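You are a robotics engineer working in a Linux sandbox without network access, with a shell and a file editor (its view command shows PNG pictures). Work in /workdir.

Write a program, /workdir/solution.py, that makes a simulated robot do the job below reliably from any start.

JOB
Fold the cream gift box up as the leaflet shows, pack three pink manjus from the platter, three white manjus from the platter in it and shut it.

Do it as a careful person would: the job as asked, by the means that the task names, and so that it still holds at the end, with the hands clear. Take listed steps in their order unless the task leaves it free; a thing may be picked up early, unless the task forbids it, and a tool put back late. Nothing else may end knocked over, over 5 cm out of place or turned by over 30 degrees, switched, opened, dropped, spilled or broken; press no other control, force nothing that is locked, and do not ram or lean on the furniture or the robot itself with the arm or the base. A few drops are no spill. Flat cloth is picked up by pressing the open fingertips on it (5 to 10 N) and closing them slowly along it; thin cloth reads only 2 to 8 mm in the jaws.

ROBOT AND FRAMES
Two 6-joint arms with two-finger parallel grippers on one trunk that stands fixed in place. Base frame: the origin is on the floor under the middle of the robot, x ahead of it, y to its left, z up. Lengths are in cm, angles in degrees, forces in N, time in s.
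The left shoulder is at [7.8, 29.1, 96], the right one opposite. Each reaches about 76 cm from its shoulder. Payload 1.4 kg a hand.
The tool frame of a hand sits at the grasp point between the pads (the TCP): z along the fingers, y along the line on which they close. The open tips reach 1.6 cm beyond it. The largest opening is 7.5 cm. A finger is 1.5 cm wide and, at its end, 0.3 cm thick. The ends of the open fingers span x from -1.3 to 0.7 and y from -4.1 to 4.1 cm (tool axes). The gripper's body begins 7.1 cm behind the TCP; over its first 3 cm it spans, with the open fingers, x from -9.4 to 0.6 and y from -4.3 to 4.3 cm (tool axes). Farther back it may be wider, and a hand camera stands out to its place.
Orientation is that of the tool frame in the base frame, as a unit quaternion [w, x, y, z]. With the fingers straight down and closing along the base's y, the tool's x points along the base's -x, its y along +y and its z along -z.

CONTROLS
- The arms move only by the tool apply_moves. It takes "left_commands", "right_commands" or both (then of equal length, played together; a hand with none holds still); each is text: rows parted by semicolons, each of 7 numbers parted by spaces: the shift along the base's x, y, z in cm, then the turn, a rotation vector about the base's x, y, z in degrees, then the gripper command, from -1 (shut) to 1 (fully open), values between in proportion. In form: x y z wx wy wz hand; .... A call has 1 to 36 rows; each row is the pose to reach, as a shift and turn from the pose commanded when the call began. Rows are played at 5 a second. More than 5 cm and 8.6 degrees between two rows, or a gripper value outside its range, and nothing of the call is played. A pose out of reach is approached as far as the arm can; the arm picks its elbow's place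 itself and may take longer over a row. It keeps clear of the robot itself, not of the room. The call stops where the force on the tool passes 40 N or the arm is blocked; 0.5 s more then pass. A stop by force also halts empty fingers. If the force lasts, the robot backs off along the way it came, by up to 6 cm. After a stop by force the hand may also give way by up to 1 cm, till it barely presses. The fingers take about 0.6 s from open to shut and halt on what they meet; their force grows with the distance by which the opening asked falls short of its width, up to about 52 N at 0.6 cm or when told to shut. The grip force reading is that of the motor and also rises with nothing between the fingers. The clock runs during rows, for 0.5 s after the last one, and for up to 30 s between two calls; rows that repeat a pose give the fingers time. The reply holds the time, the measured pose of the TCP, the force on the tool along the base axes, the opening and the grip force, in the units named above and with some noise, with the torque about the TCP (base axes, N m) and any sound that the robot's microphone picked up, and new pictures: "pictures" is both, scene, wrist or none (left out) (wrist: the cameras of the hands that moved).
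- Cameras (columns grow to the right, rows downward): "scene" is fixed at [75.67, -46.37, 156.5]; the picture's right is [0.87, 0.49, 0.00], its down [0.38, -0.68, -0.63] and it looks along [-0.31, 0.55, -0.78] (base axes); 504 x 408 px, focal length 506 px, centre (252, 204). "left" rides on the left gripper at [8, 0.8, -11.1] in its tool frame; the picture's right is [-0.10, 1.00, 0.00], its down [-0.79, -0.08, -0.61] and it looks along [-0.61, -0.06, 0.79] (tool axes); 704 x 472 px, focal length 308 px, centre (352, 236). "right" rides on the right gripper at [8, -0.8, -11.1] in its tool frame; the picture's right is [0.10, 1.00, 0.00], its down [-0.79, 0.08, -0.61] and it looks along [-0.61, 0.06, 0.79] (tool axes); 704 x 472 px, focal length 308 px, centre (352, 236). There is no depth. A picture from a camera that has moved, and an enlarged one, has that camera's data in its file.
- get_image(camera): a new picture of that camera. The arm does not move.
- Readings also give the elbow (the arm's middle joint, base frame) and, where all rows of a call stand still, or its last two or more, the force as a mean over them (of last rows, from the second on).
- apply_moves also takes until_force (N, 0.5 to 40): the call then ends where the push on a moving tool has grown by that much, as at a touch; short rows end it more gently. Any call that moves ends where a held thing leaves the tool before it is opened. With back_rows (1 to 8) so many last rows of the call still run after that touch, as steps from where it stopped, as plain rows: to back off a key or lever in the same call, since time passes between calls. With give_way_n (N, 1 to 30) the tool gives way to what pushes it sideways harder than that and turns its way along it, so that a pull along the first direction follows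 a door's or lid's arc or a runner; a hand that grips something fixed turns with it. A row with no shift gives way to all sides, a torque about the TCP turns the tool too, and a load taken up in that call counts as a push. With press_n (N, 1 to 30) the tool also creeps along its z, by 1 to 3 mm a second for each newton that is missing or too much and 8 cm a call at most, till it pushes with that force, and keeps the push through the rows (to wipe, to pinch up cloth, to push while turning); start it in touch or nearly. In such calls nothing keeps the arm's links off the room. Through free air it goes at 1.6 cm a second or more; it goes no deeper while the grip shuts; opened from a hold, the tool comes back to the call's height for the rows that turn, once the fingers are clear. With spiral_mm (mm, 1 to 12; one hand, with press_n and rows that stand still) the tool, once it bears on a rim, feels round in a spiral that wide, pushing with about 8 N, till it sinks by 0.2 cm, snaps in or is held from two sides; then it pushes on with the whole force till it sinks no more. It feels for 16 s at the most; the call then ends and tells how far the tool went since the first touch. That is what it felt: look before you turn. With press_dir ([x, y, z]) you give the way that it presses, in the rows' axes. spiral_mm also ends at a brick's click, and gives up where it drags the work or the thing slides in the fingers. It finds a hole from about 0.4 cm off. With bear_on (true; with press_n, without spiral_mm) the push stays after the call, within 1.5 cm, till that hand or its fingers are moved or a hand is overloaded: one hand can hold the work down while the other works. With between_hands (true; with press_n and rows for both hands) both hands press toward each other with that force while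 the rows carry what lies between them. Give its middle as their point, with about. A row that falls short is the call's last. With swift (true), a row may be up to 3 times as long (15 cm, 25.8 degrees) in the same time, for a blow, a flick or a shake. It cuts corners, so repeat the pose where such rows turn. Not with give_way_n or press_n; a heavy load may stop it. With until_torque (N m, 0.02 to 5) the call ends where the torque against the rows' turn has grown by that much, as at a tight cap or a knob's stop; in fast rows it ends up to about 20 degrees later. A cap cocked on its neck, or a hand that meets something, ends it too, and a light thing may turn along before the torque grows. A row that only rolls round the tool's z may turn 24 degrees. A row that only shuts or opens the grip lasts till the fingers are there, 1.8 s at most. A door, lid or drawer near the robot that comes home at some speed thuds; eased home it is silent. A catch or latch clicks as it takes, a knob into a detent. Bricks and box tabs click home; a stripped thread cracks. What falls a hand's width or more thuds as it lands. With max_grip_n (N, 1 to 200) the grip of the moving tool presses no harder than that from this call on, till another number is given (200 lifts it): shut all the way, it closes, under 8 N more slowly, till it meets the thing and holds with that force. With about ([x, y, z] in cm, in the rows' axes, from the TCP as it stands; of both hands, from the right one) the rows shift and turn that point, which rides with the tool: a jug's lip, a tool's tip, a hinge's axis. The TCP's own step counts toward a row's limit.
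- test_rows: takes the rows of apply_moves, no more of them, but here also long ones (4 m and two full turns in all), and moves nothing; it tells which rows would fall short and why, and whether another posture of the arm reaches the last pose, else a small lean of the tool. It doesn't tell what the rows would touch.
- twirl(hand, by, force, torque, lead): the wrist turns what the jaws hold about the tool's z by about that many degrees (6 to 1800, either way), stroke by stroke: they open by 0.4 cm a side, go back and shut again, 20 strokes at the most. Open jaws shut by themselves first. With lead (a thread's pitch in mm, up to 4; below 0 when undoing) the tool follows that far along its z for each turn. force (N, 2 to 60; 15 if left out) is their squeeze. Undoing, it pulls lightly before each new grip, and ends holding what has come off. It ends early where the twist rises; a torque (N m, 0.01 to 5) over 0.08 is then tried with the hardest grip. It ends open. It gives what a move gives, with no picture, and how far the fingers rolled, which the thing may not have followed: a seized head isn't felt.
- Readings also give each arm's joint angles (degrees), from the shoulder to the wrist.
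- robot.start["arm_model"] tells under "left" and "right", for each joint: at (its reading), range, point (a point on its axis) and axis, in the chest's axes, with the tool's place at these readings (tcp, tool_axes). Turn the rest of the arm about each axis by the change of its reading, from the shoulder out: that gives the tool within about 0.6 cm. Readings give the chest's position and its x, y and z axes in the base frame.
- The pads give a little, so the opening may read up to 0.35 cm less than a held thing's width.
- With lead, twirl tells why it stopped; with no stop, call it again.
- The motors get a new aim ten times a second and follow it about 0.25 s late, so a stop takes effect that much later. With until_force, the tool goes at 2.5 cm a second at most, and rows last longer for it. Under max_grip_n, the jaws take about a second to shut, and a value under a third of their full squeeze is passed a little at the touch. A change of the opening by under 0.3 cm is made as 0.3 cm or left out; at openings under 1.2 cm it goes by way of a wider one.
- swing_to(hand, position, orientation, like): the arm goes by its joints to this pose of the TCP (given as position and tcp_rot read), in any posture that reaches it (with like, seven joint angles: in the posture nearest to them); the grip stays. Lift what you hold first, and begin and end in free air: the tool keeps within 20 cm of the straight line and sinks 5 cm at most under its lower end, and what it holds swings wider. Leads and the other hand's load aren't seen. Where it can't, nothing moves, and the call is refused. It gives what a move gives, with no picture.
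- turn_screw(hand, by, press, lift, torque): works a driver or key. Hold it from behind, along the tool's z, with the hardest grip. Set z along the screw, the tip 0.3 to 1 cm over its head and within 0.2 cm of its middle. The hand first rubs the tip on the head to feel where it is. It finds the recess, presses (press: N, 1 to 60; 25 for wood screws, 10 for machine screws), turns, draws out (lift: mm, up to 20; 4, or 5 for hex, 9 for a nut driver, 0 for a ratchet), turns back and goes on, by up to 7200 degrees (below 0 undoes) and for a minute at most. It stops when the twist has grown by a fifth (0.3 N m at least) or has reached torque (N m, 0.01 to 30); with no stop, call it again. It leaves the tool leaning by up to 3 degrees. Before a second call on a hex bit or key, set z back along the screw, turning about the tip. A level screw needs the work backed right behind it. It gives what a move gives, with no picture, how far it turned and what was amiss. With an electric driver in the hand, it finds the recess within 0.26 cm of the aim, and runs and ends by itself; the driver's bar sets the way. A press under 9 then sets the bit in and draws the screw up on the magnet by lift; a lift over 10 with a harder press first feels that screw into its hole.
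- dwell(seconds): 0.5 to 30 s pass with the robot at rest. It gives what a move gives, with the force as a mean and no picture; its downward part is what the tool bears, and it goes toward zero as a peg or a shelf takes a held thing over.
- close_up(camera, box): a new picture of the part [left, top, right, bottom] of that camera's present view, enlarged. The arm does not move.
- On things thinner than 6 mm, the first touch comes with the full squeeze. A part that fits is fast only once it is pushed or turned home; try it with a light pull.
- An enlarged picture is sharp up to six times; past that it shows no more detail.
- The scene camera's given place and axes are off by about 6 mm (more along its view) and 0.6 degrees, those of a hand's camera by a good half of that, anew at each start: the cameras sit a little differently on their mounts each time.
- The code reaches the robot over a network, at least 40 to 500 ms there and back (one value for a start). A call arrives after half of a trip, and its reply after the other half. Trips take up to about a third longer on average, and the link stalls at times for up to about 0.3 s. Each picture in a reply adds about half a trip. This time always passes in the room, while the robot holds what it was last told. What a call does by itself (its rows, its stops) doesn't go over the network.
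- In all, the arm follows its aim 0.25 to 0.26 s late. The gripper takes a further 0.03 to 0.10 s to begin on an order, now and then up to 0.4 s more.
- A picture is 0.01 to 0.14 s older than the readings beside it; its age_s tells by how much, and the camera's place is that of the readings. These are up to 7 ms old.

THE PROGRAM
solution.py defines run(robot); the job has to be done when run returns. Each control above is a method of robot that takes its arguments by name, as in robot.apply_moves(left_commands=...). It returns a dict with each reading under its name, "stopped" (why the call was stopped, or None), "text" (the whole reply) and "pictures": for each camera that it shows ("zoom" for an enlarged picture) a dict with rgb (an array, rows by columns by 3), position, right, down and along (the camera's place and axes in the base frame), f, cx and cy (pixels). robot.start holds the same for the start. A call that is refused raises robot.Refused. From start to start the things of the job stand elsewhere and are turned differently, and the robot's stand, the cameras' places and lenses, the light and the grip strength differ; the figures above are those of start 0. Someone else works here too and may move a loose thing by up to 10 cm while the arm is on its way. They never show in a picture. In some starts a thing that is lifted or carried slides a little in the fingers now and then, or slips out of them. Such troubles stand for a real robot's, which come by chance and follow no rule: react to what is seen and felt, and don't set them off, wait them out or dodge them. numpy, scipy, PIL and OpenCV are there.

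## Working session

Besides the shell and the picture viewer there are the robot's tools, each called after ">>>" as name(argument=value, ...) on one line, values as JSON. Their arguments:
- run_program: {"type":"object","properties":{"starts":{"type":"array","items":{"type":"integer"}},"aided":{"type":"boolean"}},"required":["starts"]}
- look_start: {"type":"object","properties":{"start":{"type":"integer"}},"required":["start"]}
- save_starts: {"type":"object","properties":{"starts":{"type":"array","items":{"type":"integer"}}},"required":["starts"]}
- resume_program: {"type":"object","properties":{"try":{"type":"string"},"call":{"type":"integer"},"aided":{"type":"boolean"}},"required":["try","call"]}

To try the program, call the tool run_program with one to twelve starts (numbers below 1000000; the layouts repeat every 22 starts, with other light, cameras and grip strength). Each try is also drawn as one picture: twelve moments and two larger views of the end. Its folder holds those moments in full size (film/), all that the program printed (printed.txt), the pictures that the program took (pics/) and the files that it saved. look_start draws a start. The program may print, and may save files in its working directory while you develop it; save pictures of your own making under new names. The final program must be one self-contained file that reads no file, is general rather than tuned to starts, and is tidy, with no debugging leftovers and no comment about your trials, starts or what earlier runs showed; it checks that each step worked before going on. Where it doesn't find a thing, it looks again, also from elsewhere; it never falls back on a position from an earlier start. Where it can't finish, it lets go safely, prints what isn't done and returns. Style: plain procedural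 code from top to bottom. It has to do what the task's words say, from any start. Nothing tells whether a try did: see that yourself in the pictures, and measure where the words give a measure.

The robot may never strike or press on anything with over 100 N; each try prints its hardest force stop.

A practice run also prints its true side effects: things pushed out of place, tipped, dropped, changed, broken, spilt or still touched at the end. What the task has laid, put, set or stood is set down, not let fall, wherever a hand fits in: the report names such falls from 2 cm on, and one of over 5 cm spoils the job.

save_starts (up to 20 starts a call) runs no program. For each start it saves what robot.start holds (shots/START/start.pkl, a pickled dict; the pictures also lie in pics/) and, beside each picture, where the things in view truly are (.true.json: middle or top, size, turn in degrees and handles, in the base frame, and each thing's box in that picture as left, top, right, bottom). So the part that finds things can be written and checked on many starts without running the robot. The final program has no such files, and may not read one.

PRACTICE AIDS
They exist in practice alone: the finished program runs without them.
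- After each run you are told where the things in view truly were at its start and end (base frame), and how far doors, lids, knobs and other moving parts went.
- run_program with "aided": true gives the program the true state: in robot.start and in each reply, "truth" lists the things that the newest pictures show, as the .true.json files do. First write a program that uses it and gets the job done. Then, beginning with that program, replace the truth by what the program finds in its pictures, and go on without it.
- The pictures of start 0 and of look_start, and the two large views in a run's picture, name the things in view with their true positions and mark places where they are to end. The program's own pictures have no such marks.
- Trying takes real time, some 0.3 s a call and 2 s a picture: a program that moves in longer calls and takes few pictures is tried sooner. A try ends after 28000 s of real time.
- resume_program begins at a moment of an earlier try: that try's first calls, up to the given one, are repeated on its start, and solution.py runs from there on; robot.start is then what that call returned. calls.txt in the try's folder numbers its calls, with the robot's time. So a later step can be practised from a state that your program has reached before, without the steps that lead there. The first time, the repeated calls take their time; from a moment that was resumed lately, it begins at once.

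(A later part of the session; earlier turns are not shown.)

```bash
cd /workdir; cat src/5_fold.py
```

```text
# ---------------------------------------------------------------- holding the box and working on it

def persist(what, done, step, creases, place=None, tries=5):
    """Repeat a step, each time a little differently, until a look at the box shows that it has worked."""
    for attempt in range(tries + 1):
        if done():
            return
        if attempt == tries:
            raise Trouble('could not ' + what)
        if place:
            place()
        S['attempt'] = attempt
        try:
            step()
        except Trouble as trouble:
            print('Trying to %s: %s' % (what, trouble))
            withdraw()
        S['attempt'] = 0
        look(*creases)


def angle(name):
    return S['angle'].get(name, 0.0)


def finger(R, toward, point, gap, push, **state):
    """A waypoint that puts the tip of one finger, the one that lies in the direction given, at a point."""
    return way(point - np.sign(R[:, 1] @ toward) * gap / 2 * R[:, 1], R, gap, push, **state)


def holds(spots, path, force, states=()):
    """Ways for a hand to press the card down at one of the spots while the path is played."""
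    strongest = max((w['push'] * [1, 1, 0] for w in path if w['push'] is not None), key=np.linalg.norm)
    states = [w['angle'] for w, v in zip(path, path[1:] + [way()]) if w['angle'] != v['angle']] + list(states)
    moments = [way(push=-force * UP, **state) for state in states] + [way(push=-force * UP - 0.7 * strongest)]

    def helpers(h):
        options = []
        for (x, y, extra), pitch, side in product(spots, (-15, 0, 15, 25, 35, 45), range(-30, 31, 15)):
            p = W(x, y, 0.3)
            for roll in range(-90, 91, 45):
                R = tool(h, p, pitch, side, roll)
                cost = extra + abs(pitch) / 60 + max(0, pitch - 25) / 15 + abs(side) / 40 + abs(roll) / 300
                path = [dict(w, p=p, R=R, gap=0.0) for w in moments] + [way(p - 2.5 * R[:, 2], R, 0.0)]
                options.append((cost, h, path, ('table',)))
        return options
    return helpers


def in_line(a, b):
    """The cost of holding beside the line of the working hand's push."""
    w = max((w for w in a['path'] if w['push'] is not None), key=lambda w: np.linalg.norm(w['push'][:2]))
    return abs(cross(w['p'] - b['path'][0]['p'], w['push'])[2]) / 40


def take_places(options, spots, what, force, extra=in_line, states=()):
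    """Choose a path, hold the box down with the other hand and go to the path's beginning."""
    a, b = choose_pair(options, holds(spots, options[0][2], force, states), what, extra)
    h, w = b['hand'], b['path'][0]
    travel(h, w['p'] - 2.5 * w['R'][:, 2], w['R'], 0.0, confirm_box)
    S['holder'] = h
    move(speed=0.7, **{h: [way(w['p'] + 0.4 * UP), way(w['p'], push=w['push'])]})
    if pose(h)[0][2] > TABLE + 1.5:
        raise Trouble('the holding hand has met something')
    travel(a['hand'], *[a['path'][0][key] for key in ('p', 'R', 'gap')])
    return a, b


def work(a, b, path, speed=1.0, hold=0, **options):
    """Play a path while the other hand presses and takes up most of the sideways force."""
    load = b['path'][0]['push']
    counter = [way(push=None if w['push'] is None else load - 0.7 * w['push'] * [1, 1, 0]) for w in path]
    for again in (True, True, True, False):
        try:
            move(speed=speed, hold=hold, options=options, **{a['hand']: path, b['hand']: counter})
            break
        except Slip:
            show('slip')  #D
            if not again or len(path) > 1:
                raise
    if np.linalg.norm(miss(a['hand'])) > 3:
        raise Trouble('the %s hand is held up' % a['hand'])


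def trimmed(a, b, w):
    """Go to a waypoint, adding to the push what the hand's error shows to be missing."""
    h = a['hand']
    for _ in range(5):
        work(a, b, [dict(w, push=w['push'] + a.setdefault('trim', np.zeros(3)))], 0.6)
        T, O, P, A = chain(h, S['aim'][h])
        J = np.radians(cross(A, T + O @ TIP - P))
        trim = a['trim'] + 0.7 * np.linalg.solve(0.573 * J.T @ (GIVE[:, None] * J), miss(h))
        a['trim'] = trim * min(1, 8 / max(np.linalg.norm(trim), 1e-6))
        if np.linalg.norm(miss(h)) < 0.45:
            break


def back_off(a, b, path):
    """Let the panel spring back along the given waypoints, and lift the hand."""
    path = [dict(w, push=np.zeros(3)) for w in path]
    work(a, b, path + [way(path[-1]['p'] + 3.5 * UP)])


def release(h):
    p, R = aim(h)
    move(speed=1.0, **{h: [way(push=np.zeros(3)), way(p - 2.5 * R[:, 2])]})
    S['holder'] = None


def leave(a, b):
    release(b['hand'])
    park(a['hand'], b['hand'])


# ---------------------------------------------------------------- moving the box

def side_grips():
    """Ways to take the box by a standing side."""
    options = []
    for h, (name, sx), y, camera, lean in product(HANDS, (('ls', -1), ('rs', 1)), (-4, 0, 3, 5.5), (-1, 1), (0, 0.3, 0.6)):
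        if angle(name) > 60:
            R = leaning((0, lean, -1), (0, camera, 0))
            p = on_panel(name, sx * 13.2, y)[0]
            path = [way(p - 4 * R[:, 2], R, 4.0), way(p, R, 4.0), way(p, R, 0.0)]
            options.append((abs(y - 3) / 10 + 2 * lean, h, path, (name,)))
    return options


def base_presses():
    """Ways to drag the box with both open fingertips on its base."""
    options = []
    for h, x, y, pitch, roll in product(HANDS, (-4, 0, 4), (-3, 3), (0, 15, 30, 45), (0, -45, 45)):
        p = W(x, y, 0.3)
        R = tool(h, p, pitch) if pitch else tool(h, p, 0, 0, roll)
        if not (pitch and roll):
            path = [way(p - 3 * R[:, 2], R, 7.0), way(p + 0.4 * UP, R, 7.0), way(p, R, 7.0, -9 * UP)]
            options.append((3 + pitch / 40 + abs(x) / 10, h, path, ('table',)))
    return options


def carry(goal):
    """Slide the box to another place and bearing."""
    o, B = now = S['box']
    spin = goal[1] @ B.T
    options, found = side_grips() + base_presses(), []
    for cost, h, path, touch in options:
        end = [dict(w, p=goal[0] + spin @ (w['p'] - o), R=spin @ w['R']) for w in path[::-1]]
        S['box'] = goal
        room = rate(h, end, touch)[0]
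        S['box'] = now
        if room > 0:
            found.append((cost + max(0, 1.5 - room), h, path, touch))
    a = choose(found, 'move the box')
    h, path = a['hand'], a['path']
    end = [dict(w, p=goal[0] + spin @ (w['p'] - o), R=spin @ w['R']) for w in path[::-1]]
    travel(h, path[0]['p'], path[0]['R'], path[0]['gap'], confirm_box)
    move(speed=1.0, hold=3, options=dict(max_grip_n=200), **{h: path[1:]})
    move(speed=1.0, spin=3, hold=1, **{h: dict(end[0], p=end[0]['p'] + 0.2 * UP * (end[0]['gap'] == 0))}); show('moved', [h])  #S
    place_box(goal)
    move(speed=1.0, **{h: [dict(end[1], push=np.zeros(3)), way(), way(), end[2]]})
    park(h)


def bring(u, v, on_table=9.0):
    """Get the box to its bearing and as near to the given place as the other things and the table's edge allow."""
    def goal():
        corners, (centre, axes, half) = corners_of((np.zeros(3), np.eye(3))), S['things']['platter']
        beside = (centre @ BEARING)[0] - np.abs(BEARING[:, 0] @ axes) @ half - corners[:, 0].max() - 1.5
        return BEARING @ [min(u, beside), min(max(v, S['front'] + on_table), S['back'] - corners[:, 1].max()), TABLE], BEARING

    def there():
        return np.linalg.norm(S['box'][0] - goal()[0]) < 1.5 and abs(rotvec(S['box'][1] @ BEARING.T)[2]) < 4

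    persist('move the box', there, lambda: carry(goal()), ())


# ---------------------------------------------------------------- folding

def brush(name, x, y, outward, states, camera, tilt, lift, squeeze, follow=0.0, lean=0.0):
    """Waypoints that raise a flat panel by the grip of one pad on its edge."""
    edge, P0 = on_panel(name, x, y)
    out = P0 @ [*outward, 0]
    along = cross(UP, out)
    R0 = frame(-UP - 0.07 * out + tilt * along, camera * along)
    path = [finger(R0, out, edge + d * out + (z - 0.15) * UP, 6.5, -down * UP - inward * out)
            for d, z, down, inward in ((1.2, 2.5, 0, 0), (1.1, 0.5, 0, 0), (0.9, 0, 2.5, 0), (0, 0, 2.5, squeeze))]
    for i, state in enumerate(states):
        edge, P = on_panel(name, x, y, **state)
        R = turn(follow * rotvec(P @ P0.T)) @ turn(lean * i / len(states) * along) @ R0
        push = P @ [-squeeze * outward[0], -squeeze * outward[1], lift * min(1, (i + 1) / 3)]
        path.append(finger(R, out, edge - 0.15 * P[:, 2], 6.5, push, **state))
    return path + [way(path[-1]['p'] + 1.5 * out, R, 6.5, np.zeros(3), **state)]


def scoop(name, x, y, outward, states, forces, squeeze, camera, tilt, deep=1.5, gap=3.8):
    """Waypoints that push a raised panel over: with a pad behind its edge, past the upright with the tip on its face."""
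    out, path = V(*outward, 0), []
    along = cross(UP, out)
    for state, force in zip(states, forces):
        edge, P = on_panel(name, x, y, **state)
        r, t = P @ [*outward, 0], P[:, 2]
        slope = np.degrees(np.arctan2(r @ UP, r @ out))
        lean = np.interp(slope, [35, 90], [0.2, 0.07])
        depth = np.interp(slope, [30, 70], [deep - 0.55, deep])
        point = edge - 0.15 * t - depth * (unit(UP + lean * out) if slope < 90 else r)
        point[2] = max(point[2], TABLE)
        push = force * t - np.interp(slope, [25, 70], [squeeze, 0]) * r
        R = frame(-UP - lean * out + tilt * along, camera * along)
        path.append(finger(R, out, point, np.interp(slope, [25, 75], [6.5, gap]), push, **state))
    first = path[0]
    low = -1.5 * UP * (first['p'][2] < TABLE + 0.8)
    before = dict(first, p=first['p'] + 1.2 * out, push=low)
    above = dict(before, p=before['p'] + (deep + 2) * UP, push=np.zeros(3))
    return [above, before, dict(first, push=first['push'] * [1, 1, 0] + low)] + path


# Points on a panel's edge, its outward direction, places to hold the card, and the force that its crease takes.
FOLDS = {'ls': ([(-15.2, y) for y in range(-6, 7, 2)], (-1, 0), list(product((3, 6), (-5, -2.5, 0, 2.5, 5))), 3.8),
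         'rs': ([(15.2, y) for y in range(-6, 7, 2)], (1, 0), list(product((-3, -6), (-5, -2.5, 0, 2.5, 5))), 3.8),
         'llw': ([(-13.95, y) for y in (19, 21, 23)], (-1, 0), list(product((2, 4.5, 7), (15.5, 17.5, 19.5))), 4.8),
         'rlw': ([(13.95, y) for y in (19, 21, 23)], (1, 0), list(product((-2, -4.5, -7), (15.5, 17.5, 19.5))), 4.8),
         'lf': ([(x, 31.35) for x in (-6, -3, 0, 3, 6)], (0, 1), list(product((-6, -3, 0, 3, 6), (17.5, 19))), 4.5)}


def fold_up(name, last):
    """Raise a side, a wing or the flap from the table and bend it to the given angle."""
    points, outward, spots, force = FOLDS[name]
    now, side = angle(name), name in ('ls', 'rs')
    first = max(now, 10)
    angles = np.linspace(first, last, max(4, int(last - first) // 9))
    forces = force * np.interp(angles, [first, first + 13, max(100, first + 14), 162], [0.2, 0.8, 0.9, 1.6])
    if side:
        forces = forces + np.interp(angles, [128, 145], [0, 2.5]) if last > 100 else np.ones(len(angles))
    lift = force * (1, 1.15, 0.9, 1.3, 1)[S['attempt']]
    touch = ('table', name) + (name[0] + 'fe', name[0] + 'be') * side
    options = []
    for h, point, camera, tilt in product(HANDS, points, (-1, 1), (0, -0.1, 0.1, -0.2, 0.2)):
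        path = scoop(name, *point, outward, [{name: a} for a in angles], forces, 1.4 * force, camera, tilt)
        if now < 6:
            states = [{name: a} for a in range(5, 36, 5)]
            path = brush(name, *point, outward, states, camera, tilt, lift, 2.1 * max(lift, 4.5)) + path[1:]
        options.append((abs(tilt) * 10 + side * (abs(point[1]) / 12 + (SIDE[h] == outward[0])), h, path, touch))
    a, b = take_places(options, [(x, y, 0) for x, y in spots], 'fold the ' + TITLES[name], 16.0)
    path = a['path']
    if now < 6:
        work(a, b, path[1:4], 0.6)
        work(a, b, path[4:11], 1.5, 12); show('up', [a['hand']])  #S
        work(a, b, path[11:12])
        path = path[11:]
    work(a, b, path[1:3], 0.5)
    work(a, b, path[3:], hold=1); show('over', [a['hand']])  #S
    if last > 100:
        call('dwell', seconds=8)
    back_off(a, b, path[-2:len(path) * 4 // 9:-1])
    S['angle'][name] = 0.66 * (last - 10) if last > 100 else 85
    leave(a, b)


def fold_ear(name, last):
    """Swing an ear round its upright crease with the shut fingers."""
    sx, sy, wall = (1 if name[0] == 'r' else -1), (1 if name[1] == 'b' else -1), name[0] + 's'
    now, first = angle(wall), angle(name)
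    angles = np.r_[first - 22, np.linspace(first, last, 11)]
    raised = min(90, now + 8)
    leans = np.interp(angles, [first, first + 30, max(95, first + 31), 150], [now, raised, raised, min(now, 72)])
    states = [{name: a, wall: s} for a, s in zip(angles, leans)]
    places = [on_panel(name, sx * 15.0, sy * 11.6, **state) for state in states]
    options = []
    for h, pitch, side in product(HANDS, range(-20, 31, 10), range(-24, 25, 12)):
        R = tool(h, places[6][0], pitch, side)
        slant = np.degrees(np.arccos(-R[:, 2] @ places[6][1][:, 0] * sx))
        for roll, follow in product(range(-100, 101, 25), (0, 0.5, 1)):
            rolls = roll - sx * sy * follow * (np.maximum(angles, first) - (first + last) / 2)
            axes = R @ turn(np.outer(rolls, UP))
            if np.abs(rolls).max() > 115 or posture(h, np.array([places[0][0], places[6][0]]), axes[[0, 6]]) is None:
                continue
            path, levers, inner = [], [], []
            for i, (state, (edge, P), Ri) in enumerate(zip(states, places, axes)):
                p, contact = touching(Ri, edge, P[:, 2], sx * P[:, 0], 2.7)
                inner.append(sy * (edge - contact) @ P[:, 1])
                p += np.clip(inner[-1], -0.2, 0.7) * sy * P[:, 1]
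                p[2] = max(p[2], TABLE + 1.1)
                path.append(way(p, Ri, 0.0, 1.3 * min(i / 4, 1) * P[:, 2], **state))
                levers.append((edge - p) @ P[:, 2] + 1.5 * max(0, sy * P[:, 1] @ Ri[:, 0]) * (i < 5))
            cost = slant / 40 + 2 * max(levers[1:5]) + 0.8 * max(levers[5:]) + follow / 4 + (SIDE[h] == sx) / 4
            cost += 1.5 * max(0, max(inner[1:7]) - 1.2)
            options.append((cost, h, [dict(path[0], p=path[0]['p'] + 3.5 * UP)] + path, (name, wall, 'table')))
    if not options:
        raise Trouble('the ear is out of reach')
    spots = [(-sx * x, -sy * y, max(0, abs(y) - 5) / 15) for x in (0, 5.5) for y in (-10.5, -4.5, 0, 4.5, 10.5)]
    a, b = take_places(options, spots, 'fold the ' + TITLES[name], 14.0, lambda a, b: 0.0)
    path = a['path']
    work(a, b, path[1:8])
    work(a, b, path[8:], hold=1); show('over', [a['hand']])  #S
    call('dwell', seconds=7)
    back_off(a, b, [w for w in path[:0:-1] if w['angle'][name] > 0.6 * last - 25])
    S['angle'][name] = 0.6 * last
    leave(a, b)


def set_crease(name, fold, last, least, most, place):
    """Fold a panel, further each time, until it stays at the least angle."""
    tried = []

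    def step():
        short = least + 3 - angle(name) if tried and angle(name) > least - 25 else 0
        tried.append(min(most, (tried or [last])[-1] + short / 0.66))
        fold(name, tried[-1])

    persist('fold the ' + TITLES[name], lambda: angle(name) >= least, step, (name,), place)


def lift_front():
    """Raise the front strip a little by its side edge."""
    states = [dict(fw=a, wt=0.15 * a, iw=0.15 * a) for a in (1, 2.5, 5, 8, 12, 16, 20, 24, 28, 32)]
    options = []
    for h, sx, camera, follow in product(HANDS, (-1, 1), (-1, 1), (0, 0.3, 0.6)):
        path = brush('iw', sx * 9.72, -15.5, (sx, 0), states, camera, 0, 1.5, 9.0, follow, 10)
        path.append(dict(path[-1], p=path[-1]['p'] + 3 * UP))
        options.append(((SIDE[h] == sx) + 1 - follow, h, path, ('table', 'iw', 'wt', 'fw')))
    a, b = take_places(options, list(product((-4, -2, 0, 2, 4), (-6.5, -5, -3), [0])), 'lift the front', 23.0)
    work(a, b, a['path'][1:4], 0.6)
    work(a, b, a['path'][4:-2], 1.5); show('up', [a['hand']])  #S
    call('dwell', seconds=4)
    work(a, b, a['path'][-2:])
    S['angle']['fw'] = 12
    leave(a, b)


def raise_front():
    """Raise the front wall, and crease the wall top by turning the pinched inner wall against it."""
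    angles, total = np.linspace(angle('fw'), 78, 9), angle('wt') + angle('iw')
    states = [strip_at(a, total + np.interp(a, [angles[0], angles[0] + 30], [0, 12])) for a in angles]
    options = []
    for h, x, camera, tilt, low in product(HANDS, (-2.5, 0, 2.5), (-1, 1), (0, -0.15, 0.15), (8, 16, 26)):
        path = scoop('iw', x, -18.22, (0, -1), states, [1.7] * 9, 2.0, camera, tilt, 2.0, 6.5)
        G = frame([tilt, 1, 0], [camera, 0, 0])
        for fw, bend, force in [(76, 14, 0), (76, 14, 0), (60, 35, 4), (43, 58, 5), (low + 8, 80, 6), (low, 92, 6), (30, 60, 0)]:
            state = strip_at(fw, bend)
            point, P = on_panel('iw', x, -15.2, **state)
            push = on_panel('fw', 0, 0, **state)[1] @ [0, -force, -0.8 * force]
            path.append(way(point, P @ G, 3.0 * (len(path) == 12), push, **state))
        path += [dict(path[-1], gap=4.0), dict(path[-1], p=path[-1]['p'] - 4.5 * path[-1]['R'][:, 2], gap=4.0)]
        options.append((abs(x) / 12 + abs(tilt) * 5 + abs(low - 16) / 30, h, path, ('table', 'iw', 'wt', 'fw')))
    spots = [(x, y, max(0, y) / 5) for x in (-6, -3, 0, 3, 6) for y in (-1, 1.5, 4)]
    a, b = take_places(options, spots, 'raise the front', 18.0)
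    h, path = a['hand'], a['path']
    work(a, b, path[1:12]); show('over', [h])  #S
    work(a, b, path[12:13], 0.7)
    work(a, b, path[13:14], 3.0, 4, max_grip_n=200); show('pinch', [h])  #S
    work(a, b, path[14:18], hold=1); show('bent', [h])  #S
    call('dwell', seconds=7)
    for w in path[18:]:
        work(a, b, [w], hold=2)
    S['angle'].update(strip_at(26, 55))
    leave(a, b)


# Front wall, total bend of the wall top, place of the fingertip on the inner wall and its push, on the way over the ears.
ROLL = [(80, 88, -17.3, 3), (84, 103, -17.3, 4), (87, 118, -17.3, 6), (89, 131, -17.3, 8), (90, 144, -17.3, 10), (90, 155, -17.3, 10)]


def roll_front():
    """Roll the front strip over the ears, pinch it and slide it down till its tabs click into the base."""
    inward, options = V(0, 1, 0), []
    fw, total = angle('fw'), angle('wt') + angle('iw')
    states = [(fw - 12, total, -17.3, 0)]
    states += [(fw + f * max(0, 74 - fw), total + 12 * f, -17.3, 2 * f) for f in np.linspace(0, 1, 4)]
    states += [s for s in ROLL if s[1] > min(total + 15, 150)]
    for h, x, camera, tilt, lean in product(HANDS, (-2.5, 0, 2.5), (-1, 1), (0, -0.15, 0.15), (0.1, 0.2)):
        path = []
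        for fw, total, y, force in states:
            R = leaning((tilt, lean * np.interp(total, [100, 150], [1, 0]), -1), (camera, 0, 0))
            state = strip_at(fw, total)
            point, P = on_panel('iw', x, y, **state)
            point = point - 0.15 * P[:, 2] - np.interp(fw + total, [50, 85, 97, 163, 180], [1.1, 0.55, 0.3, 0.22, 0]) * inward
            wall = on_panel('fw', x, -12.75, **state)[0] - 0.15 * inward
            span = (point - wall) @ R[:, 1] * np.sign(R[:, 1] @ inward) + np.interp(fw + total, [180, 215], [0.8, 0])
            push = force * P[:, 2] * ([1, 1, 1] if force < 2.5 else UP)
            path.append(finger(R, inward, point, np.clip(span, 0, 7.5) * (fw + total > 110), push, **state))
        path = [dict(path[0], p=path[0]['p'] + 3 * UP)] + path + [way(W(x, -7.2, 1.9), R, 0.0, -24 * UP, **strip_at(90, 180))]
        options.append((abs(x) / 12 + abs(tilt) * 5 + (0.2 - lean) * 3, h, path, ('iw', 'wt', 'fw', 'rfe', 'lfe', 'base')))
    spots = [(x, y, max(0, y - 2) / 5) for x in (-6, -3, 0, 3, 6) for y in (2, 4, 5.5)]
    swing = [strip_at(93, total) for total in range(60, 130, 10)]
    a, b = take_places(options, spots, 'roll the front', 16.0, lambda a, b: 0.0, swing)
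    h, path = a['hand'], a['path']
    work(a, b, path[1:6]); show('raised', [h])  #S
    for w in path[6:-1]:
        trimmed(a, b, w); show('roll %d' % sum(w['angle'].values()), [h])  #S
    S['clicks'] = 0
    for grip, pull in ((200, -3), (200, 2), (12, 4), (200, 4)):
        if S['reply'][h + '_finger_gap'] > 1.15:
            work(a, b, [dict(path[-1], p=path[-1]['p'] + 0.3 * UP, push=pull * UP)], hold=5, max_grip_n=grip); show('pinch', [h])  #S
    if S['reply'][h + '_finger_gap'] > 1.15:
        raise Trouble('the inner wall does not close')
    for force in (0, 10, 17, 24, 28):
        if S['clicks'] < 2:
            work(a, b, [dict(path[-1], push=-force * UP)], hold=3, max_grip_n=18); show('down', [h])  #S
    if S['clicks'] < 2:
        raise Trouble('the tabs do not click')
    S['angle'].update(fw=90, wt=80, iw=100, rs=90, ls=90, rfe=90, lfe=90)
    work(a, b, [way(push=np.zeros(3))])
    work(a, b, [way(gap=3.2)], hold=3, max_grip_n=200)
    work(a, b, [way(aim(h)[0] + 7 * UP)])
    leave(a, b)


def tilt_tray(last):
    """Crease the back wall by tipping the tray over it while the lid lies on the table."""
    states = [dict(base=a, bw=a) for a in np.linspace(0, last, 6)]
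    options = []
    for h, sx, y, lean, flip in product(HANDS, (-1, 1), (-3, 0, 3), (0, 0.2, 0.4, 0.6, 0.8), (-1, 1)):
        name, toward = 'ls' if sx < 0 else 'rs', unit([-sx, lean, 0])
        G = frame(toward, flip * cross(UP, toward))
        places = [on_panel(name, sx * 12.6, y, **state) for state in states]
        path = [way(p, P @ G, 0.0, -3 * UP * (i > 0), **states[i]) for i, (p, P) in enumerate(places)]
        opened = [dict(path[0], p=path[0]['p'] - back * path[0]['R'][:, 2], gap=4.0) for back in (5, 0)]
        options.append((abs(y) / 6 + abs(lean - 0.4), h, opened + path, (name,)))
    a = choose(options, 'crease the back wall')
    h, path = a['hand'], a['path']
    travel(h, path[0]['p'], path[0]['R'], 4.0, confirm_box)
    move(speed=1.0, hold=3, options=dict(max_grip_n=200), **{h: path[1:3]})
    move(speed=1.0, spin=3, **{h: path[3:]})
    call('dwell', seconds=6)
    move(speed=1.0, spin=3, hold=1, **{h: path[-2:1:-1]})
    move(speed=1.0, **{h: [path[1], way(), way(), path[0]]})
    S['angle']['bw'] = 0.42 * last
    park(h)


def fold_tray():
    """Steps 2 to 6 of the leaflet: the sides, the ears and the double front wall."""
    def reach_side():
        if not ranked(side_reach(), keep=1):
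            bring(16, 36)

    def straighten():
        bring(19.5, 38, 16)
        for name in tops:
            persist('straighten the ' + TITLES[name], lambda: angle(name) > min(tops[name] - 4, 80),
                    lambda: fold_up(name, 94), (name,), tries=3)

    set_crease('ls', fold_up, 147, 78, 152, reach_side)
    tops = {'ls': angle('ls')}
    set_crease('rs', fold_up, 147, 78, 152, lambda: bring(18, 36))
    tops['rs'] = angle('rs')
    for name in ('lfe', 'rfe', 'lbe', 'rbe'):
        set_crease(name, fold_ear, 150 if name[1] == 'f' else 154, 84, 166, lambda: bring(19.5, 38, 16))
    persist('raise the front wall', lambda: angle('fw') > 12 and angle('wt') + angle('iw') > 30,
            lambda: raise_front() if angle('fw') > 6 else lift_front(), ('fw', 'wt'), straighten)
    persist('lock the front wall', lambda: angle('fw') > 82 and angle('wt') + angle('iw') > 165,
            roll_front, ('fw', 'wt', 'iw'), straighten)


def side_reach():
    """Ways to reach the edge of the left side where the blank lies."""
    return [(0, 'left', brush('ls', -15.2, 0, (-1, 0), [{'ls': 30}], camera, 0, 4, 9), ('table', 'ls', 'lfe', 'lbe'))
            for camera in (-1, 1)]


def fold_lid():
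    """Steps 7 and 8 of the leaflet: the back wall, the wings and the tuck flap."""
    for name, *angles in (('lf', 113, 58, 120), ('rlw', 151, 88, 164), ('llw', 151, 88, 164)):
        set_crease(name, fold_up, *angles, lambda: bring(9.5, 28, 7))
    persist('raise the back wall', lambda: angle('bw') > 15, lambda: tilt_tray(60), ('bw',), lambda: bring(20, 32))
```

```bash
cd /workdir; cat src/6_pack.py; cat dev/hooks.py dev/watch.py; cat lg.sh
```

```text
# ---------------------------------------------------------------- packing
GRIP_POINT = np.array([-0.25, 0.0, -0.9])
SLOTS = {'pink': [(0, -3.0), (-6.0, -3.0), (6.0, -3.0)], 'white': [(0, 3.2), (-6.0, 3.2), (6.0, 3.2)]}
CARRY_HEIGHT = TABLE + 7.8


def grips(h, centre, gap, touch):
    """Ways to stand over a manju with level jaws, each a path from the carrying height down to it."""
    options = []
    for bearing, pitch in product(range(-90, 91, 15), (-15, 0, 10, 20, 27, 34, 40, 45, 49, 52)):
        ahead = turn(bearing * UP) @ radial(h, centre)
        R = turn(-pitch * cross(UP, ahead)) @ frame(-UP, -ahead)
        p = centre + 0.2 * UP - R @ GRIP_POINT
        path = [way(p + rise * UP, R, gap) for rise in (CARRY_HEIGHT - centre[2], 3, 1.5, 0)]
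        options.append((abs(bearing) / 150 + abs(pitch) / 80, h, path, touch))
    return ranked(options, enough=0.8)


def pitch_of(way_in):
    return np.degrees(np.arcsin(-way_in['path'][0]['R'][2, 0]))


def free_places(colour):
    """Places on the floor of the box for a manju, with the cost of each."""
    inside = [m['at'] for m in S['manjus'] if in_box(m['at'])]
    places = []
    for row in SLOTS:
        for i, (x, y) in enumerate(SLOTS[row]):
            shifts = sorted(product(np.arange(-1, 1.1, 0.5), repeat=2), key=lambda d: np.hypot(*d))
            spots = [W(x + dx, y + dy, 1.7) for dx, dy in shifts if abs(x + dx) < 6.6 and -3.6 < y + dy < 3.8]
            spots = [p for p in spots if all(np.linalg.norm(p - q) > 5.2 for q in inside)]
            if spots:
                places.append((3 * (row != colour) + 0.5 * (i > 0), spots[0]))
    return sorted(places, key=lambda o: o[0])[:3]


def set_down(h, path, above):
    """Lower the manju along a path till it stands, let go of it and rise again."""
    move(speed=1.0, hold=1, **{h: [dict(w, p=w['p'] + above * UP, gap=0.0) for w in path[1:3]]})
    settle(h)
    move(speed=0.5, hold=1, **{h: way(aim(h)[0] - 1.4 * UP)}); show('set', [h])  #S
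    held = S['reply'][h + '_finger_gap'] > 3.4
    move(hold=3, **{h: way(gap=path[0]['gap'])})
    move(speed=1.0, options=dict(max_grip_n=200), **{h: [way(aim(h)[0] + 1.5 * UP), path[1], path[0]]})
    if not held:
        raise Trouble('the manju has slipped out')


def transfer(manju):
    """Take a manju gently, carry it low over the wall and set it down in the box."""
    S['manjus'] = [m for m in S['manjus'] if m is not manju]
    try:
        plans = []
        for h in HANDS:
            picks = grips(h, manju['at'], 5.9 if in_box(manju['at']) else 7.0, ('table', 'platter'))
            for cost, place in free_places(manju['colour']) if picks else ():
                for a, b in product(picks, grips(h, place, 5.7, ('table',))):
                    tilt = abs(pitch_of(a) - pitch_of(b))
                    plans.append((cost + a['cost'] + b['cost'] - 3 * (a['room'] + b['room']) + tilt / 12 + 9 * (tilt > 25),
                                  tilt, a, b, place))
    finally:
        S['manjus'].append(manju)
    if not plans:
        raise Trouble('the manju is out of reach')
    _, tilt, a, b, place = min(plans, key=lambda o: o[0])
    debug('pack', a, b)  #D
    h, down, over = a['hand'], a['path'], b['path']
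    travel(h, down[0]['p'], down[0]['R'], down[0]['gap'])
    move(speed=1.5, hold=1, **{h: down[1]})
    shift = (sight_manju(h, manju) - manju['at']) * [1, 1, 0]
    if np.linalg.norm(shift) > 1.3:
        raise Trouble('the manju has been moved')
    down = [dict(w, p=w['p'] + shift) for w in down]
    move(speed=1.0, hold=1, **{h: down[1:3]})
    settle(h)
    move(speed=0.7, hold=1, **{h: way(aim(h)[0] + down[3]['p'] - down[2]['p'])}); show('down', [h])  #S
    move(hold=8, options=dict(max_grip_n=3.5), **{h: way(gap=0.0)}); show('grip', [h])  #S
    if not 3.4 < S['reply'][h + '_finger_gap'] < 5.2:
        move(speed=1.5, **{h: [way(gap=down[0]['gap']), way(), way(), down[0]]})
        raise Trouble('the manju is not in the jaws')
    low = down[3]['p'][2] - pose(h)[0][2]
    move(speed=1.5, spin=5, **{h: [dict(down[0], gap=0.0), dict(over[0], gap=0.0)]})
    try:
        confirm_box()
    except Trouble:
        move(speed=1.5, spin=5, **{h: dict(down[0], gap=0.0)})
        set_down(h, down, -low)
        raise
    set_down(h, over, 1.6 * np.sin(np.radians(tilt)) - low)
    manju.update(at=place, packed=True)
    try: sight_manju(h, manju)  #D
    except Trouble: pass  #D
    park(h)


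def pack(colour):
    def left():
        return sorted((m for m in S['manjus'] if m['colour'] == colour and not m['packed']),
                      key=lambda m: (not in_box(m['at']), (m['at'] @ BEARING)[1]))

    def step():
        manju = left()[S['attempt'] // 2 % len(left())]
        slots = [W(x, y, 1.7) for row in SLOTS.values() for x, y in row]
        if not manju['seen']:
            park(*HANDS, aside=1.0)
        elif np.linalg.norm(slots - manju['at'], axis=1).min() < 0.9:
            manju['packed'] = True
        else:
            transfer(manju)

    for count in (2, 1, 0):
        persist('pack a %s manju' % colour, lambda: len(left()) <= count, step, (), lambda: bring(20, 32), tries=6)


# ---------------------------------------------------------------- shutting

def tucking(x, R):
    """Waypoints of a fingertip that bends the flap in and goes down with it behind the front wall."""
    flap, path = angle('lf'), []
    for lid, bend in ((64, flap - 30), (64, flap), (64, (flap + 112) / 2), (64, 112), (70, 112), (75, 108)):
        p, P = on_panel('lf', x, 30.0, bw=90, l=lid, lf=bend)
        p = p - 0.25 * P[:, 2]
        path.append(way(p, R, 0.0, 0.07 * max(0, bend - flap) * unit(W(x, 7.65, 5.3) - p)))
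    return path + [way(W(x, -10.5, 7.5), R, 0.0, np.zeros(3))]


def tuckers(h):
    """Ways for a hand to pin the front wall while the lid comes over, and then to tuck the flap."""
    options = []
    for x, pitch, slant, flip in product((0, 1.5, 3), (0.85, 1.1), (-0.3, 0, 0.3), (-1, 1)):
        R = leaning((slant, pitch, -1), (flip, 0, 0))
        seat = finger(R, UP, W(x, -6.7, 5.3), 1.8, -9 * UP)
        path = [way(seat['p'] + V(0, y, z), R, 1.8, np.zeros(3)) for y, z in ((-2.5, 2.5), (-0.1, 0.8))] + [seat]
        path.append(dict(path[1], p=path[1]['p'] + V(0, -1, 0.4)))
        path += [way(W(x, y, z), R, 0.0, np.zeros(3)) for y, z in ((-10.3, 6.3), (-10.8, 10))]
        options.append((abs(x) / 5 + abs(slant) * 2 + 1.1 - pitch, h, path + tucking(x, R), ('fw', 'wt', 'iw', 'rfe', 'lfe')))
    return options


def astride(x, pitch, flip, lid, force):
    """A waypoint with one open finger behind the back wall and the other on the lid."""
    slope = np.radians(90 - lid)
    R = leaning((pitch, -np.tan(slope + np.arcsin(1.5 * np.cos(slope) / 7.6)), -1), (flip, 0, 0))
    return finger(R, V(0, 1, 0), W(x, 7.85, 4.0), 7.4, force * V(0, -np.sin(slope), -np.cos(slope)), bw=90, l=lid)


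def lid_swings():
    """Ways for the left hand to swing the lid over and to end astride its crease."""
    back, lid = angle('bw'), min(angle('l'), 47)
    states = [dict(bw=a, l=b) for a, b in np.linspace((back, lid), (90, lid + 8), 2 + int(max(0, 90 - back)) // 10)]
    states += [dict(bw=90, l=a) for a in np.linspace(lid + 8, 56, 2 + int(48 - lid) // 10)[1:]]
    depths = [0.5, 2.5, 3, 9.8] if lid < 20 else [7, 7, 7, 9.8]
    options = []
    for x, pitch, lean, flip in product((0, 1.5, 3), (0, 0.2, 0.4, 0.6, 0.8), (0.15, 0.3, 0.5), (-1, 1)):
        path = []
        for state in states:
            total = state['bw'] + state['l']
            edge, P = on_panel('l', x, 27.25, **state)
            fingers = pitch * np.interp(total, [60, 150], [1, 0.6]), -np.interp(total, [30, 80, 146], [lean, 0.55, 0.7]), -1
            R = leaning(fingers, (flip, 0, 0))
            p = touching(R, edge, P[:, 2], P[:, 1], np.interp(total, [20, 70, 115, 146], depths))[0]
            path.append(finger(R, V(0, -1, 0), p, np.interp(total, [100, 146], [0, 7.4]), 1.3 * P[:, 2], **state))
        shutting = [astride(x, 0.6 * pitch, flip, l, force) for l, force in ((64, 1.5), (70, 2), (77, 5), (90, 10))]
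        behind = dict(shutting[0], p=shutting[0]['p'] + V(0, 1.6, -0.6), push=-1.5 * UP)
        before = dict(path[0], p=path[0]['p'] + V(0, 2.5, 0), push=np.zeros(3))
        path = [dict(before, p=before['p'] + 3 * UP), before] + path + [behind] + shutting
        options.append((abs(x) / 10 + pitch + 2 * (0.5 - lean), 'left', path, ('l', 'lf', 'bw')))
    return options


def shut_lid():
    def offset(a, b):
        return abs((a['path'][-1]['p'] - b['path'][-1]['p']) @ V(1, 0, 0))

    def backing(w, tuck):
        return dict(w, push=w['push'] - 0.6 * tuck['push'] * [1, 1, 0])

    a, b = choose_pair(lid_swings(), tuckers, 'shut the lid', offset)
    h, path, k, pin = a['hand'], a['path'], b['hand'], b['path']
    travel(k, pin[0]['p'], pin[0]['R'], pin[0]['gap'], confirm_box)
    move(speed=0.7, hold=1, **{k: pin[1:3]}); show('seat', [k])  #S
    travel(h, path[0]['p'], path[0]['R'], path[0]['gap'])
    move(speed=1.0, **{h: path[1:3]})
    for w in path[3:-3]:
        move(speed=0.7, hold=1, **{h: w})
        if miss(h) @ unit(w['push']) > 1.3:
            raise Trouble('the lid sticks')
    show('lid', [h])  #D
    move(speed=0.7, **{k: pin[3:6]})
    place_box((W(0, -miss(h) @ V(0, 1, 0), 0), S['box'][1]))
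    tuck = tucking((pin[2]['p'] - W(0, 0, 0)) @ V(1, 0, 0), pin[2]['R'])
    move(speed=0.5, **{k: tuck[:2]})
    move(speed=0.4, hold=1, **{k: tuck[2:4], h: [backing(path[-4], w) for w in tuck[2:4]]}); show('tuck')  #S
    move(speed=0.3, hold=1, **{k: tuck[4:6], h: [backing(w, t) for w, t in zip(path[-3:], tuck[4:6])]}); show('in')  #S
    move(speed=0.4, hold=1, **{k: way(push=np.zeros(3)), h: path[-2]})
    move(speed=0.7, **{k: tuck[6]})
    S['angle'].update(bw=90, l=80, lf=95)
    park(k)
    box, S['angle'], _ = glance(S['box'], ('l', 'lf'))
    place_box(box)
    inside = (on_panel('lf', 0, 31.35)[0] - W(0, -7.2, 0)) @ V(0, 1, 0) > 0
    if inside:
        move(speed=0.5, hold=1, **{h: path[-1]})
        move(hold=2, **{h: way(push=-14 * UP)}); show('press', [h])  #S
        call('dwell', seconds=8)
        S['angle'].update(l=90, lf=88)
        move(speed=0.5, **{h: [way(push=np.zeros(3)), way(aim(h)[0] + V(0, 0.5, 4))]})
    else:
        move(speed=0.7, **{h: [dict(w, push=np.zeros(3)) for w in path[-3:-10:-1]] + [way(path[-9]['p'] + V(0, 9, 2))]})
        S['angle'].update(bw=50, l=40, lf=70)
    park(h)
    call('dwell', seconds=5)


def is_shut():
    return angle('bw') > 82 and angle('l') > 83 and angle('lf') > 78 and min(angle('rlw'), angle('llw')) > 80


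# ---------------------------------------------------------------- the job

def run(robot):
    steps = [('find the things and calibrate the arms', survey),
             ('fold the tray', fold_tray),
             ('fold the back wall, the wings and the flap', fold_lid),
             ('pack the pink manjus', lambda: pack('pink')),
             ('pack the white manjus', lambda: pack('white')),
             ('shut the box', lambda: persist('shut the lid', is_shut, shut_lid, ('bw', 'l', 'lf'), lambda: bring(20, 32), 4))]
    begin(robot)
    steps = resumed(robot, steps)  #D
    for i, (_, step) in enumerate(steps):
        try:
            step()
        except Trouble as trouble:
            withdraw()
            print('Stopped: %s. Not done: %s.' % (trouble, '; '.join(what for what, _ in steps[i:])))
            return
    print('The box is folded, packed and shut.')

# ======== dev helpers
import pickle, os, glob, time
from collections import Counter
np.set_printoptions(precision=2, suppress=True, linewidth=200)
D={'n':0,'T':{},'M':[],'shown':{}}
DRY=globals().get('DRY',False)
_call=call
def note(r):
    t=r.get('truth')
    if t:
        for x in t:
            if 'manju' in x['name']: continue
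            k=x['name'].replace('cream gift box','').strip() or 'box'
            if 'now' in x: k=''.join(w[0] for w in k.split())
            D['T'][k]=dict(x,n=D['n'])
        D['M']=[x for x in t if 'manju' in x['name']]
def call(name,**k):
    r=_call(name,**k); D['n']+=1; note(r)
    if name not in ('close_up','get_image'):
        for l in r['text'].split('\n'):
            if l and not l.startswith(('clock','left_','right_','chest','left joints allow','right joints allow','stops so far')): print('   #',D['n'],l[:200])
    return r
def dump(tag,extra=None):
    if not DRY: pickle.dump(({a:b for a,b in S.items() if a not in('robot','reply')},D,{a:b for a,b in S['reply'].items() if a not in('pictures','truth')},extra),open('%s_%d.pkl'%(tag,D['n']),'wb'))
def resumed(robot,steps):
    if not RESUME or (robot.start['clock']<1 and not DRY): note(robot.start); return steps[:globals().get('LAST',9)]
    for run,n,first in RESUME if isinstance(RESUME,list) else [RESUME]:
        a,b,r,_=pickle.load(open(glob.glob('/workdir/runs/%s/'%run)[0]+'state_%d.pkl'%n,'rb'))
        if np.abs(np.subtract(r['right_joint angles'],robot.start['right_joint angles'])).max()<0.5 and abs(r['clock']-robot.start['clock'])<8: break
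    S.update(a); D.update(b); D['shown']={}
    if DRY: S['reply']=r
    return first if isinstance(first,list) else steps[first:]
def tbox():
    b=D['T']['box']; return np.array([b['centre'][0],b['centre'][1],72.0]),turn([0,0,b['yaw']])
def angles():
    return ' '.join(f"{k}={v['now']:.0f}" for k,v in D['T'].items() if 'now' in v and v['n']==D['n'] and abs(v['now']-D['shown'].get(k,0))>0.9 and not D['shown'].update({k:v['now']}))
def show(tag='',hands=HANDS):
    if DRY: return
    r=S['reply']; o,B=S['box']; s=f"[{D['n']}] {tag}"
    for h in hands:
        p,R=pose(h); a,Ra=aim(h)
        s+=f" {h[0].upper()} {(B.T@(p-o)).round(1)} e{(B.T@(p-a)).round(1)} F{(B.T@r[h+'_contact_force']).round(0)} g{r[h+'_finger_gap']:.1f}"
    b=D['T'].get('box')
    print(re.sub(' +',' ',s).replace('[ ','['),angles(),(f"box{(B.T@(np.array(b['centre'])-o)).round(1)[:2]}{b['yaw']-rotvec(B)[2]:.0f}" if b and b['n']==D['n'] else ''))
def debug(what,*os):
    o,B=S['box']
    print(re.sub(' +',' ',' > '+what+' '+' '.join(f"{a['hand'][0]} c{a['cost']:.1f} {a['why'][1]}{a['why'][0]:.1f} p{(B.T@(a['path'][0]['p']-o)).round(0)} z{(B.T@a['path'][0]['R'][:,2]).round(1)[:2]}" for a in os)).replace('[ ','['))
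_ranked=ranked
def ranked(options, enough=1.5, keep=200):
    out=_ranked(options, enough, keep)
    if not out and DRY and globals().get('WHYALL'):
        c=Counter(); best={}
        for cost,h,path,touch in options[:600]:
            WHY[0]=(0,'reach'); r,_=rate(h,path,touch); k=h[0]+':'+WHY[0][1]; c[k]+=1; best[k]=max(best.get(k,-99),r)
        print('   why',len(out),'of',len(options),*[f'{k} n{n} {best[k]:.1f};' for k,n in c.most_common(6)])
    return out
import builtins
def print(*a,**k):
    if DRY or str(a[0]).startswith(('Stopped','The box is')): builtins.print(*a,**k)
    if not DRY:
        with open('log.txt','a') as f: builtins.print(*a,**k,file=f)

# ======== logs against the truth, and checkpoints
T0=time.time()
def small(view): return {k:v for k,v in view.items() if k not in('tone','picture')}
def seen(kind,view,creases,res,guess):
    box,a,q=res; n=D['n']; b=D['T'].get('box'); o=box[0]@BEARING; s=''
    if b and b['n']==n:
        e=np.array(b['centre'])-box[0]; D.setdefault('e0',e); s=f"e{(e-D['e0'])[:2].round(1)} {b['yaw']-rotvec(box[1])[2]:.0f}"
    tr={k:v['now'] for k,v in D['T'].items() if 'now' in v and v['n']==n}
    if kind=='look' or q<0.65:
        print(re.sub(' +',' ',f" = [{n}] {kind} u{o[0]:.1f} v{o[1]:.1f} {rotvec(box[1])[2]:.0f} q{q:.2f} {s}"),*[f"{k}{a.get(k,0):.0f}"+(f"/{tr[k]:.0f}" if k in tr and abs(tr[k]-a.get(k,0))>2.5 else '') for k in PANELS if k in creases or abs(a.get(k,0)-S['angle'].get(k,0))>2.5 or abs(tr.get(k,a.get(k,0))-a.get(k,0))>4])
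    pickle.dump(dict(kind=kind,view=small(view),creases=creases,prior=dict(S['angle']),guess=guess,res=res,truth=tr,tbox=b if b and b['n']==n else None),open('v_%d.pkl'%n,'wb'))
def seen_food(view,found,h=None):
    e0=D.get('e0',np.zeros(3))*[1,1,0]; M=D['M']
    err=[min([np.linalg.norm(x['centre']-e0-m['at']) for x in M if m['colour'] in x['name']]+[9]) for m in found]
    if h or len(found)<sum(not m['packed'] for m in S['manjus']) or max(err+[0])>0.5 or not S['manjus']: print('   food',D['n'],h or '',np.round(err,1),np.round([m['score'] for m in found]))
    if h or S['angle'].get('bw',0)>10 or not S['manjus']: pickle.dump(dict(view=small(view),M=M,e0=e0,h=h,S={k:S[k] for k in('box','things','manjus','angle')}),open('f_%d.pkl'%D['n'],'wb'))
def checkpoint(): dump('state'); print('   @',D['n'],'cpu %d wall %d'%(time.process_time(),time.time()-T0))
if DRY:
    def look(*c): pass
    def confirm_box(): pass
    def glance(box,c): return box,S['angle'],1
    def sight_manju(h,m): return m['at']
    def survey():
        S['box']=tbox(); S['manjus']=[dict(colour=x['name'].split()[0],at=np.array(x['centre']),seen=True,packed=False) for x in D['M']]
        c=np.mean([m['at'] for m in S['manjus']],0); S['things']['platter']=(np.array([c[0],c[1],72.4]),BEARING,PLATTER)
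        pic=S['robot'].start['pictures']['scene']; globals()['scene_view']=lambda: view_of(pic,*given(pic)); find_bounds()
        print('front',S['front'],'true',(c@BEARING)[1]-24,'back',S['back'])
        park(*HANDS)
        for h in HANDS:
            n=0
            for st in STANCES:
                for w in over_blank(h,*st) if n<5 else (): travel(h,w['p'],w['R'],7.5); n+=1
            print('views',h,n); park(h)
#!/bin/bash
# lg.sh RUNPREFIX [grep -v pattern]
for r in /workdir/runs/$1*; do echo "== $(basename $r) $(tail -1 $r/calls.txt | cut -c1-20)"; grep -v "${2:-^ >\|   @}" $r/log.txt | cut -c1-${W:-170}; done
```

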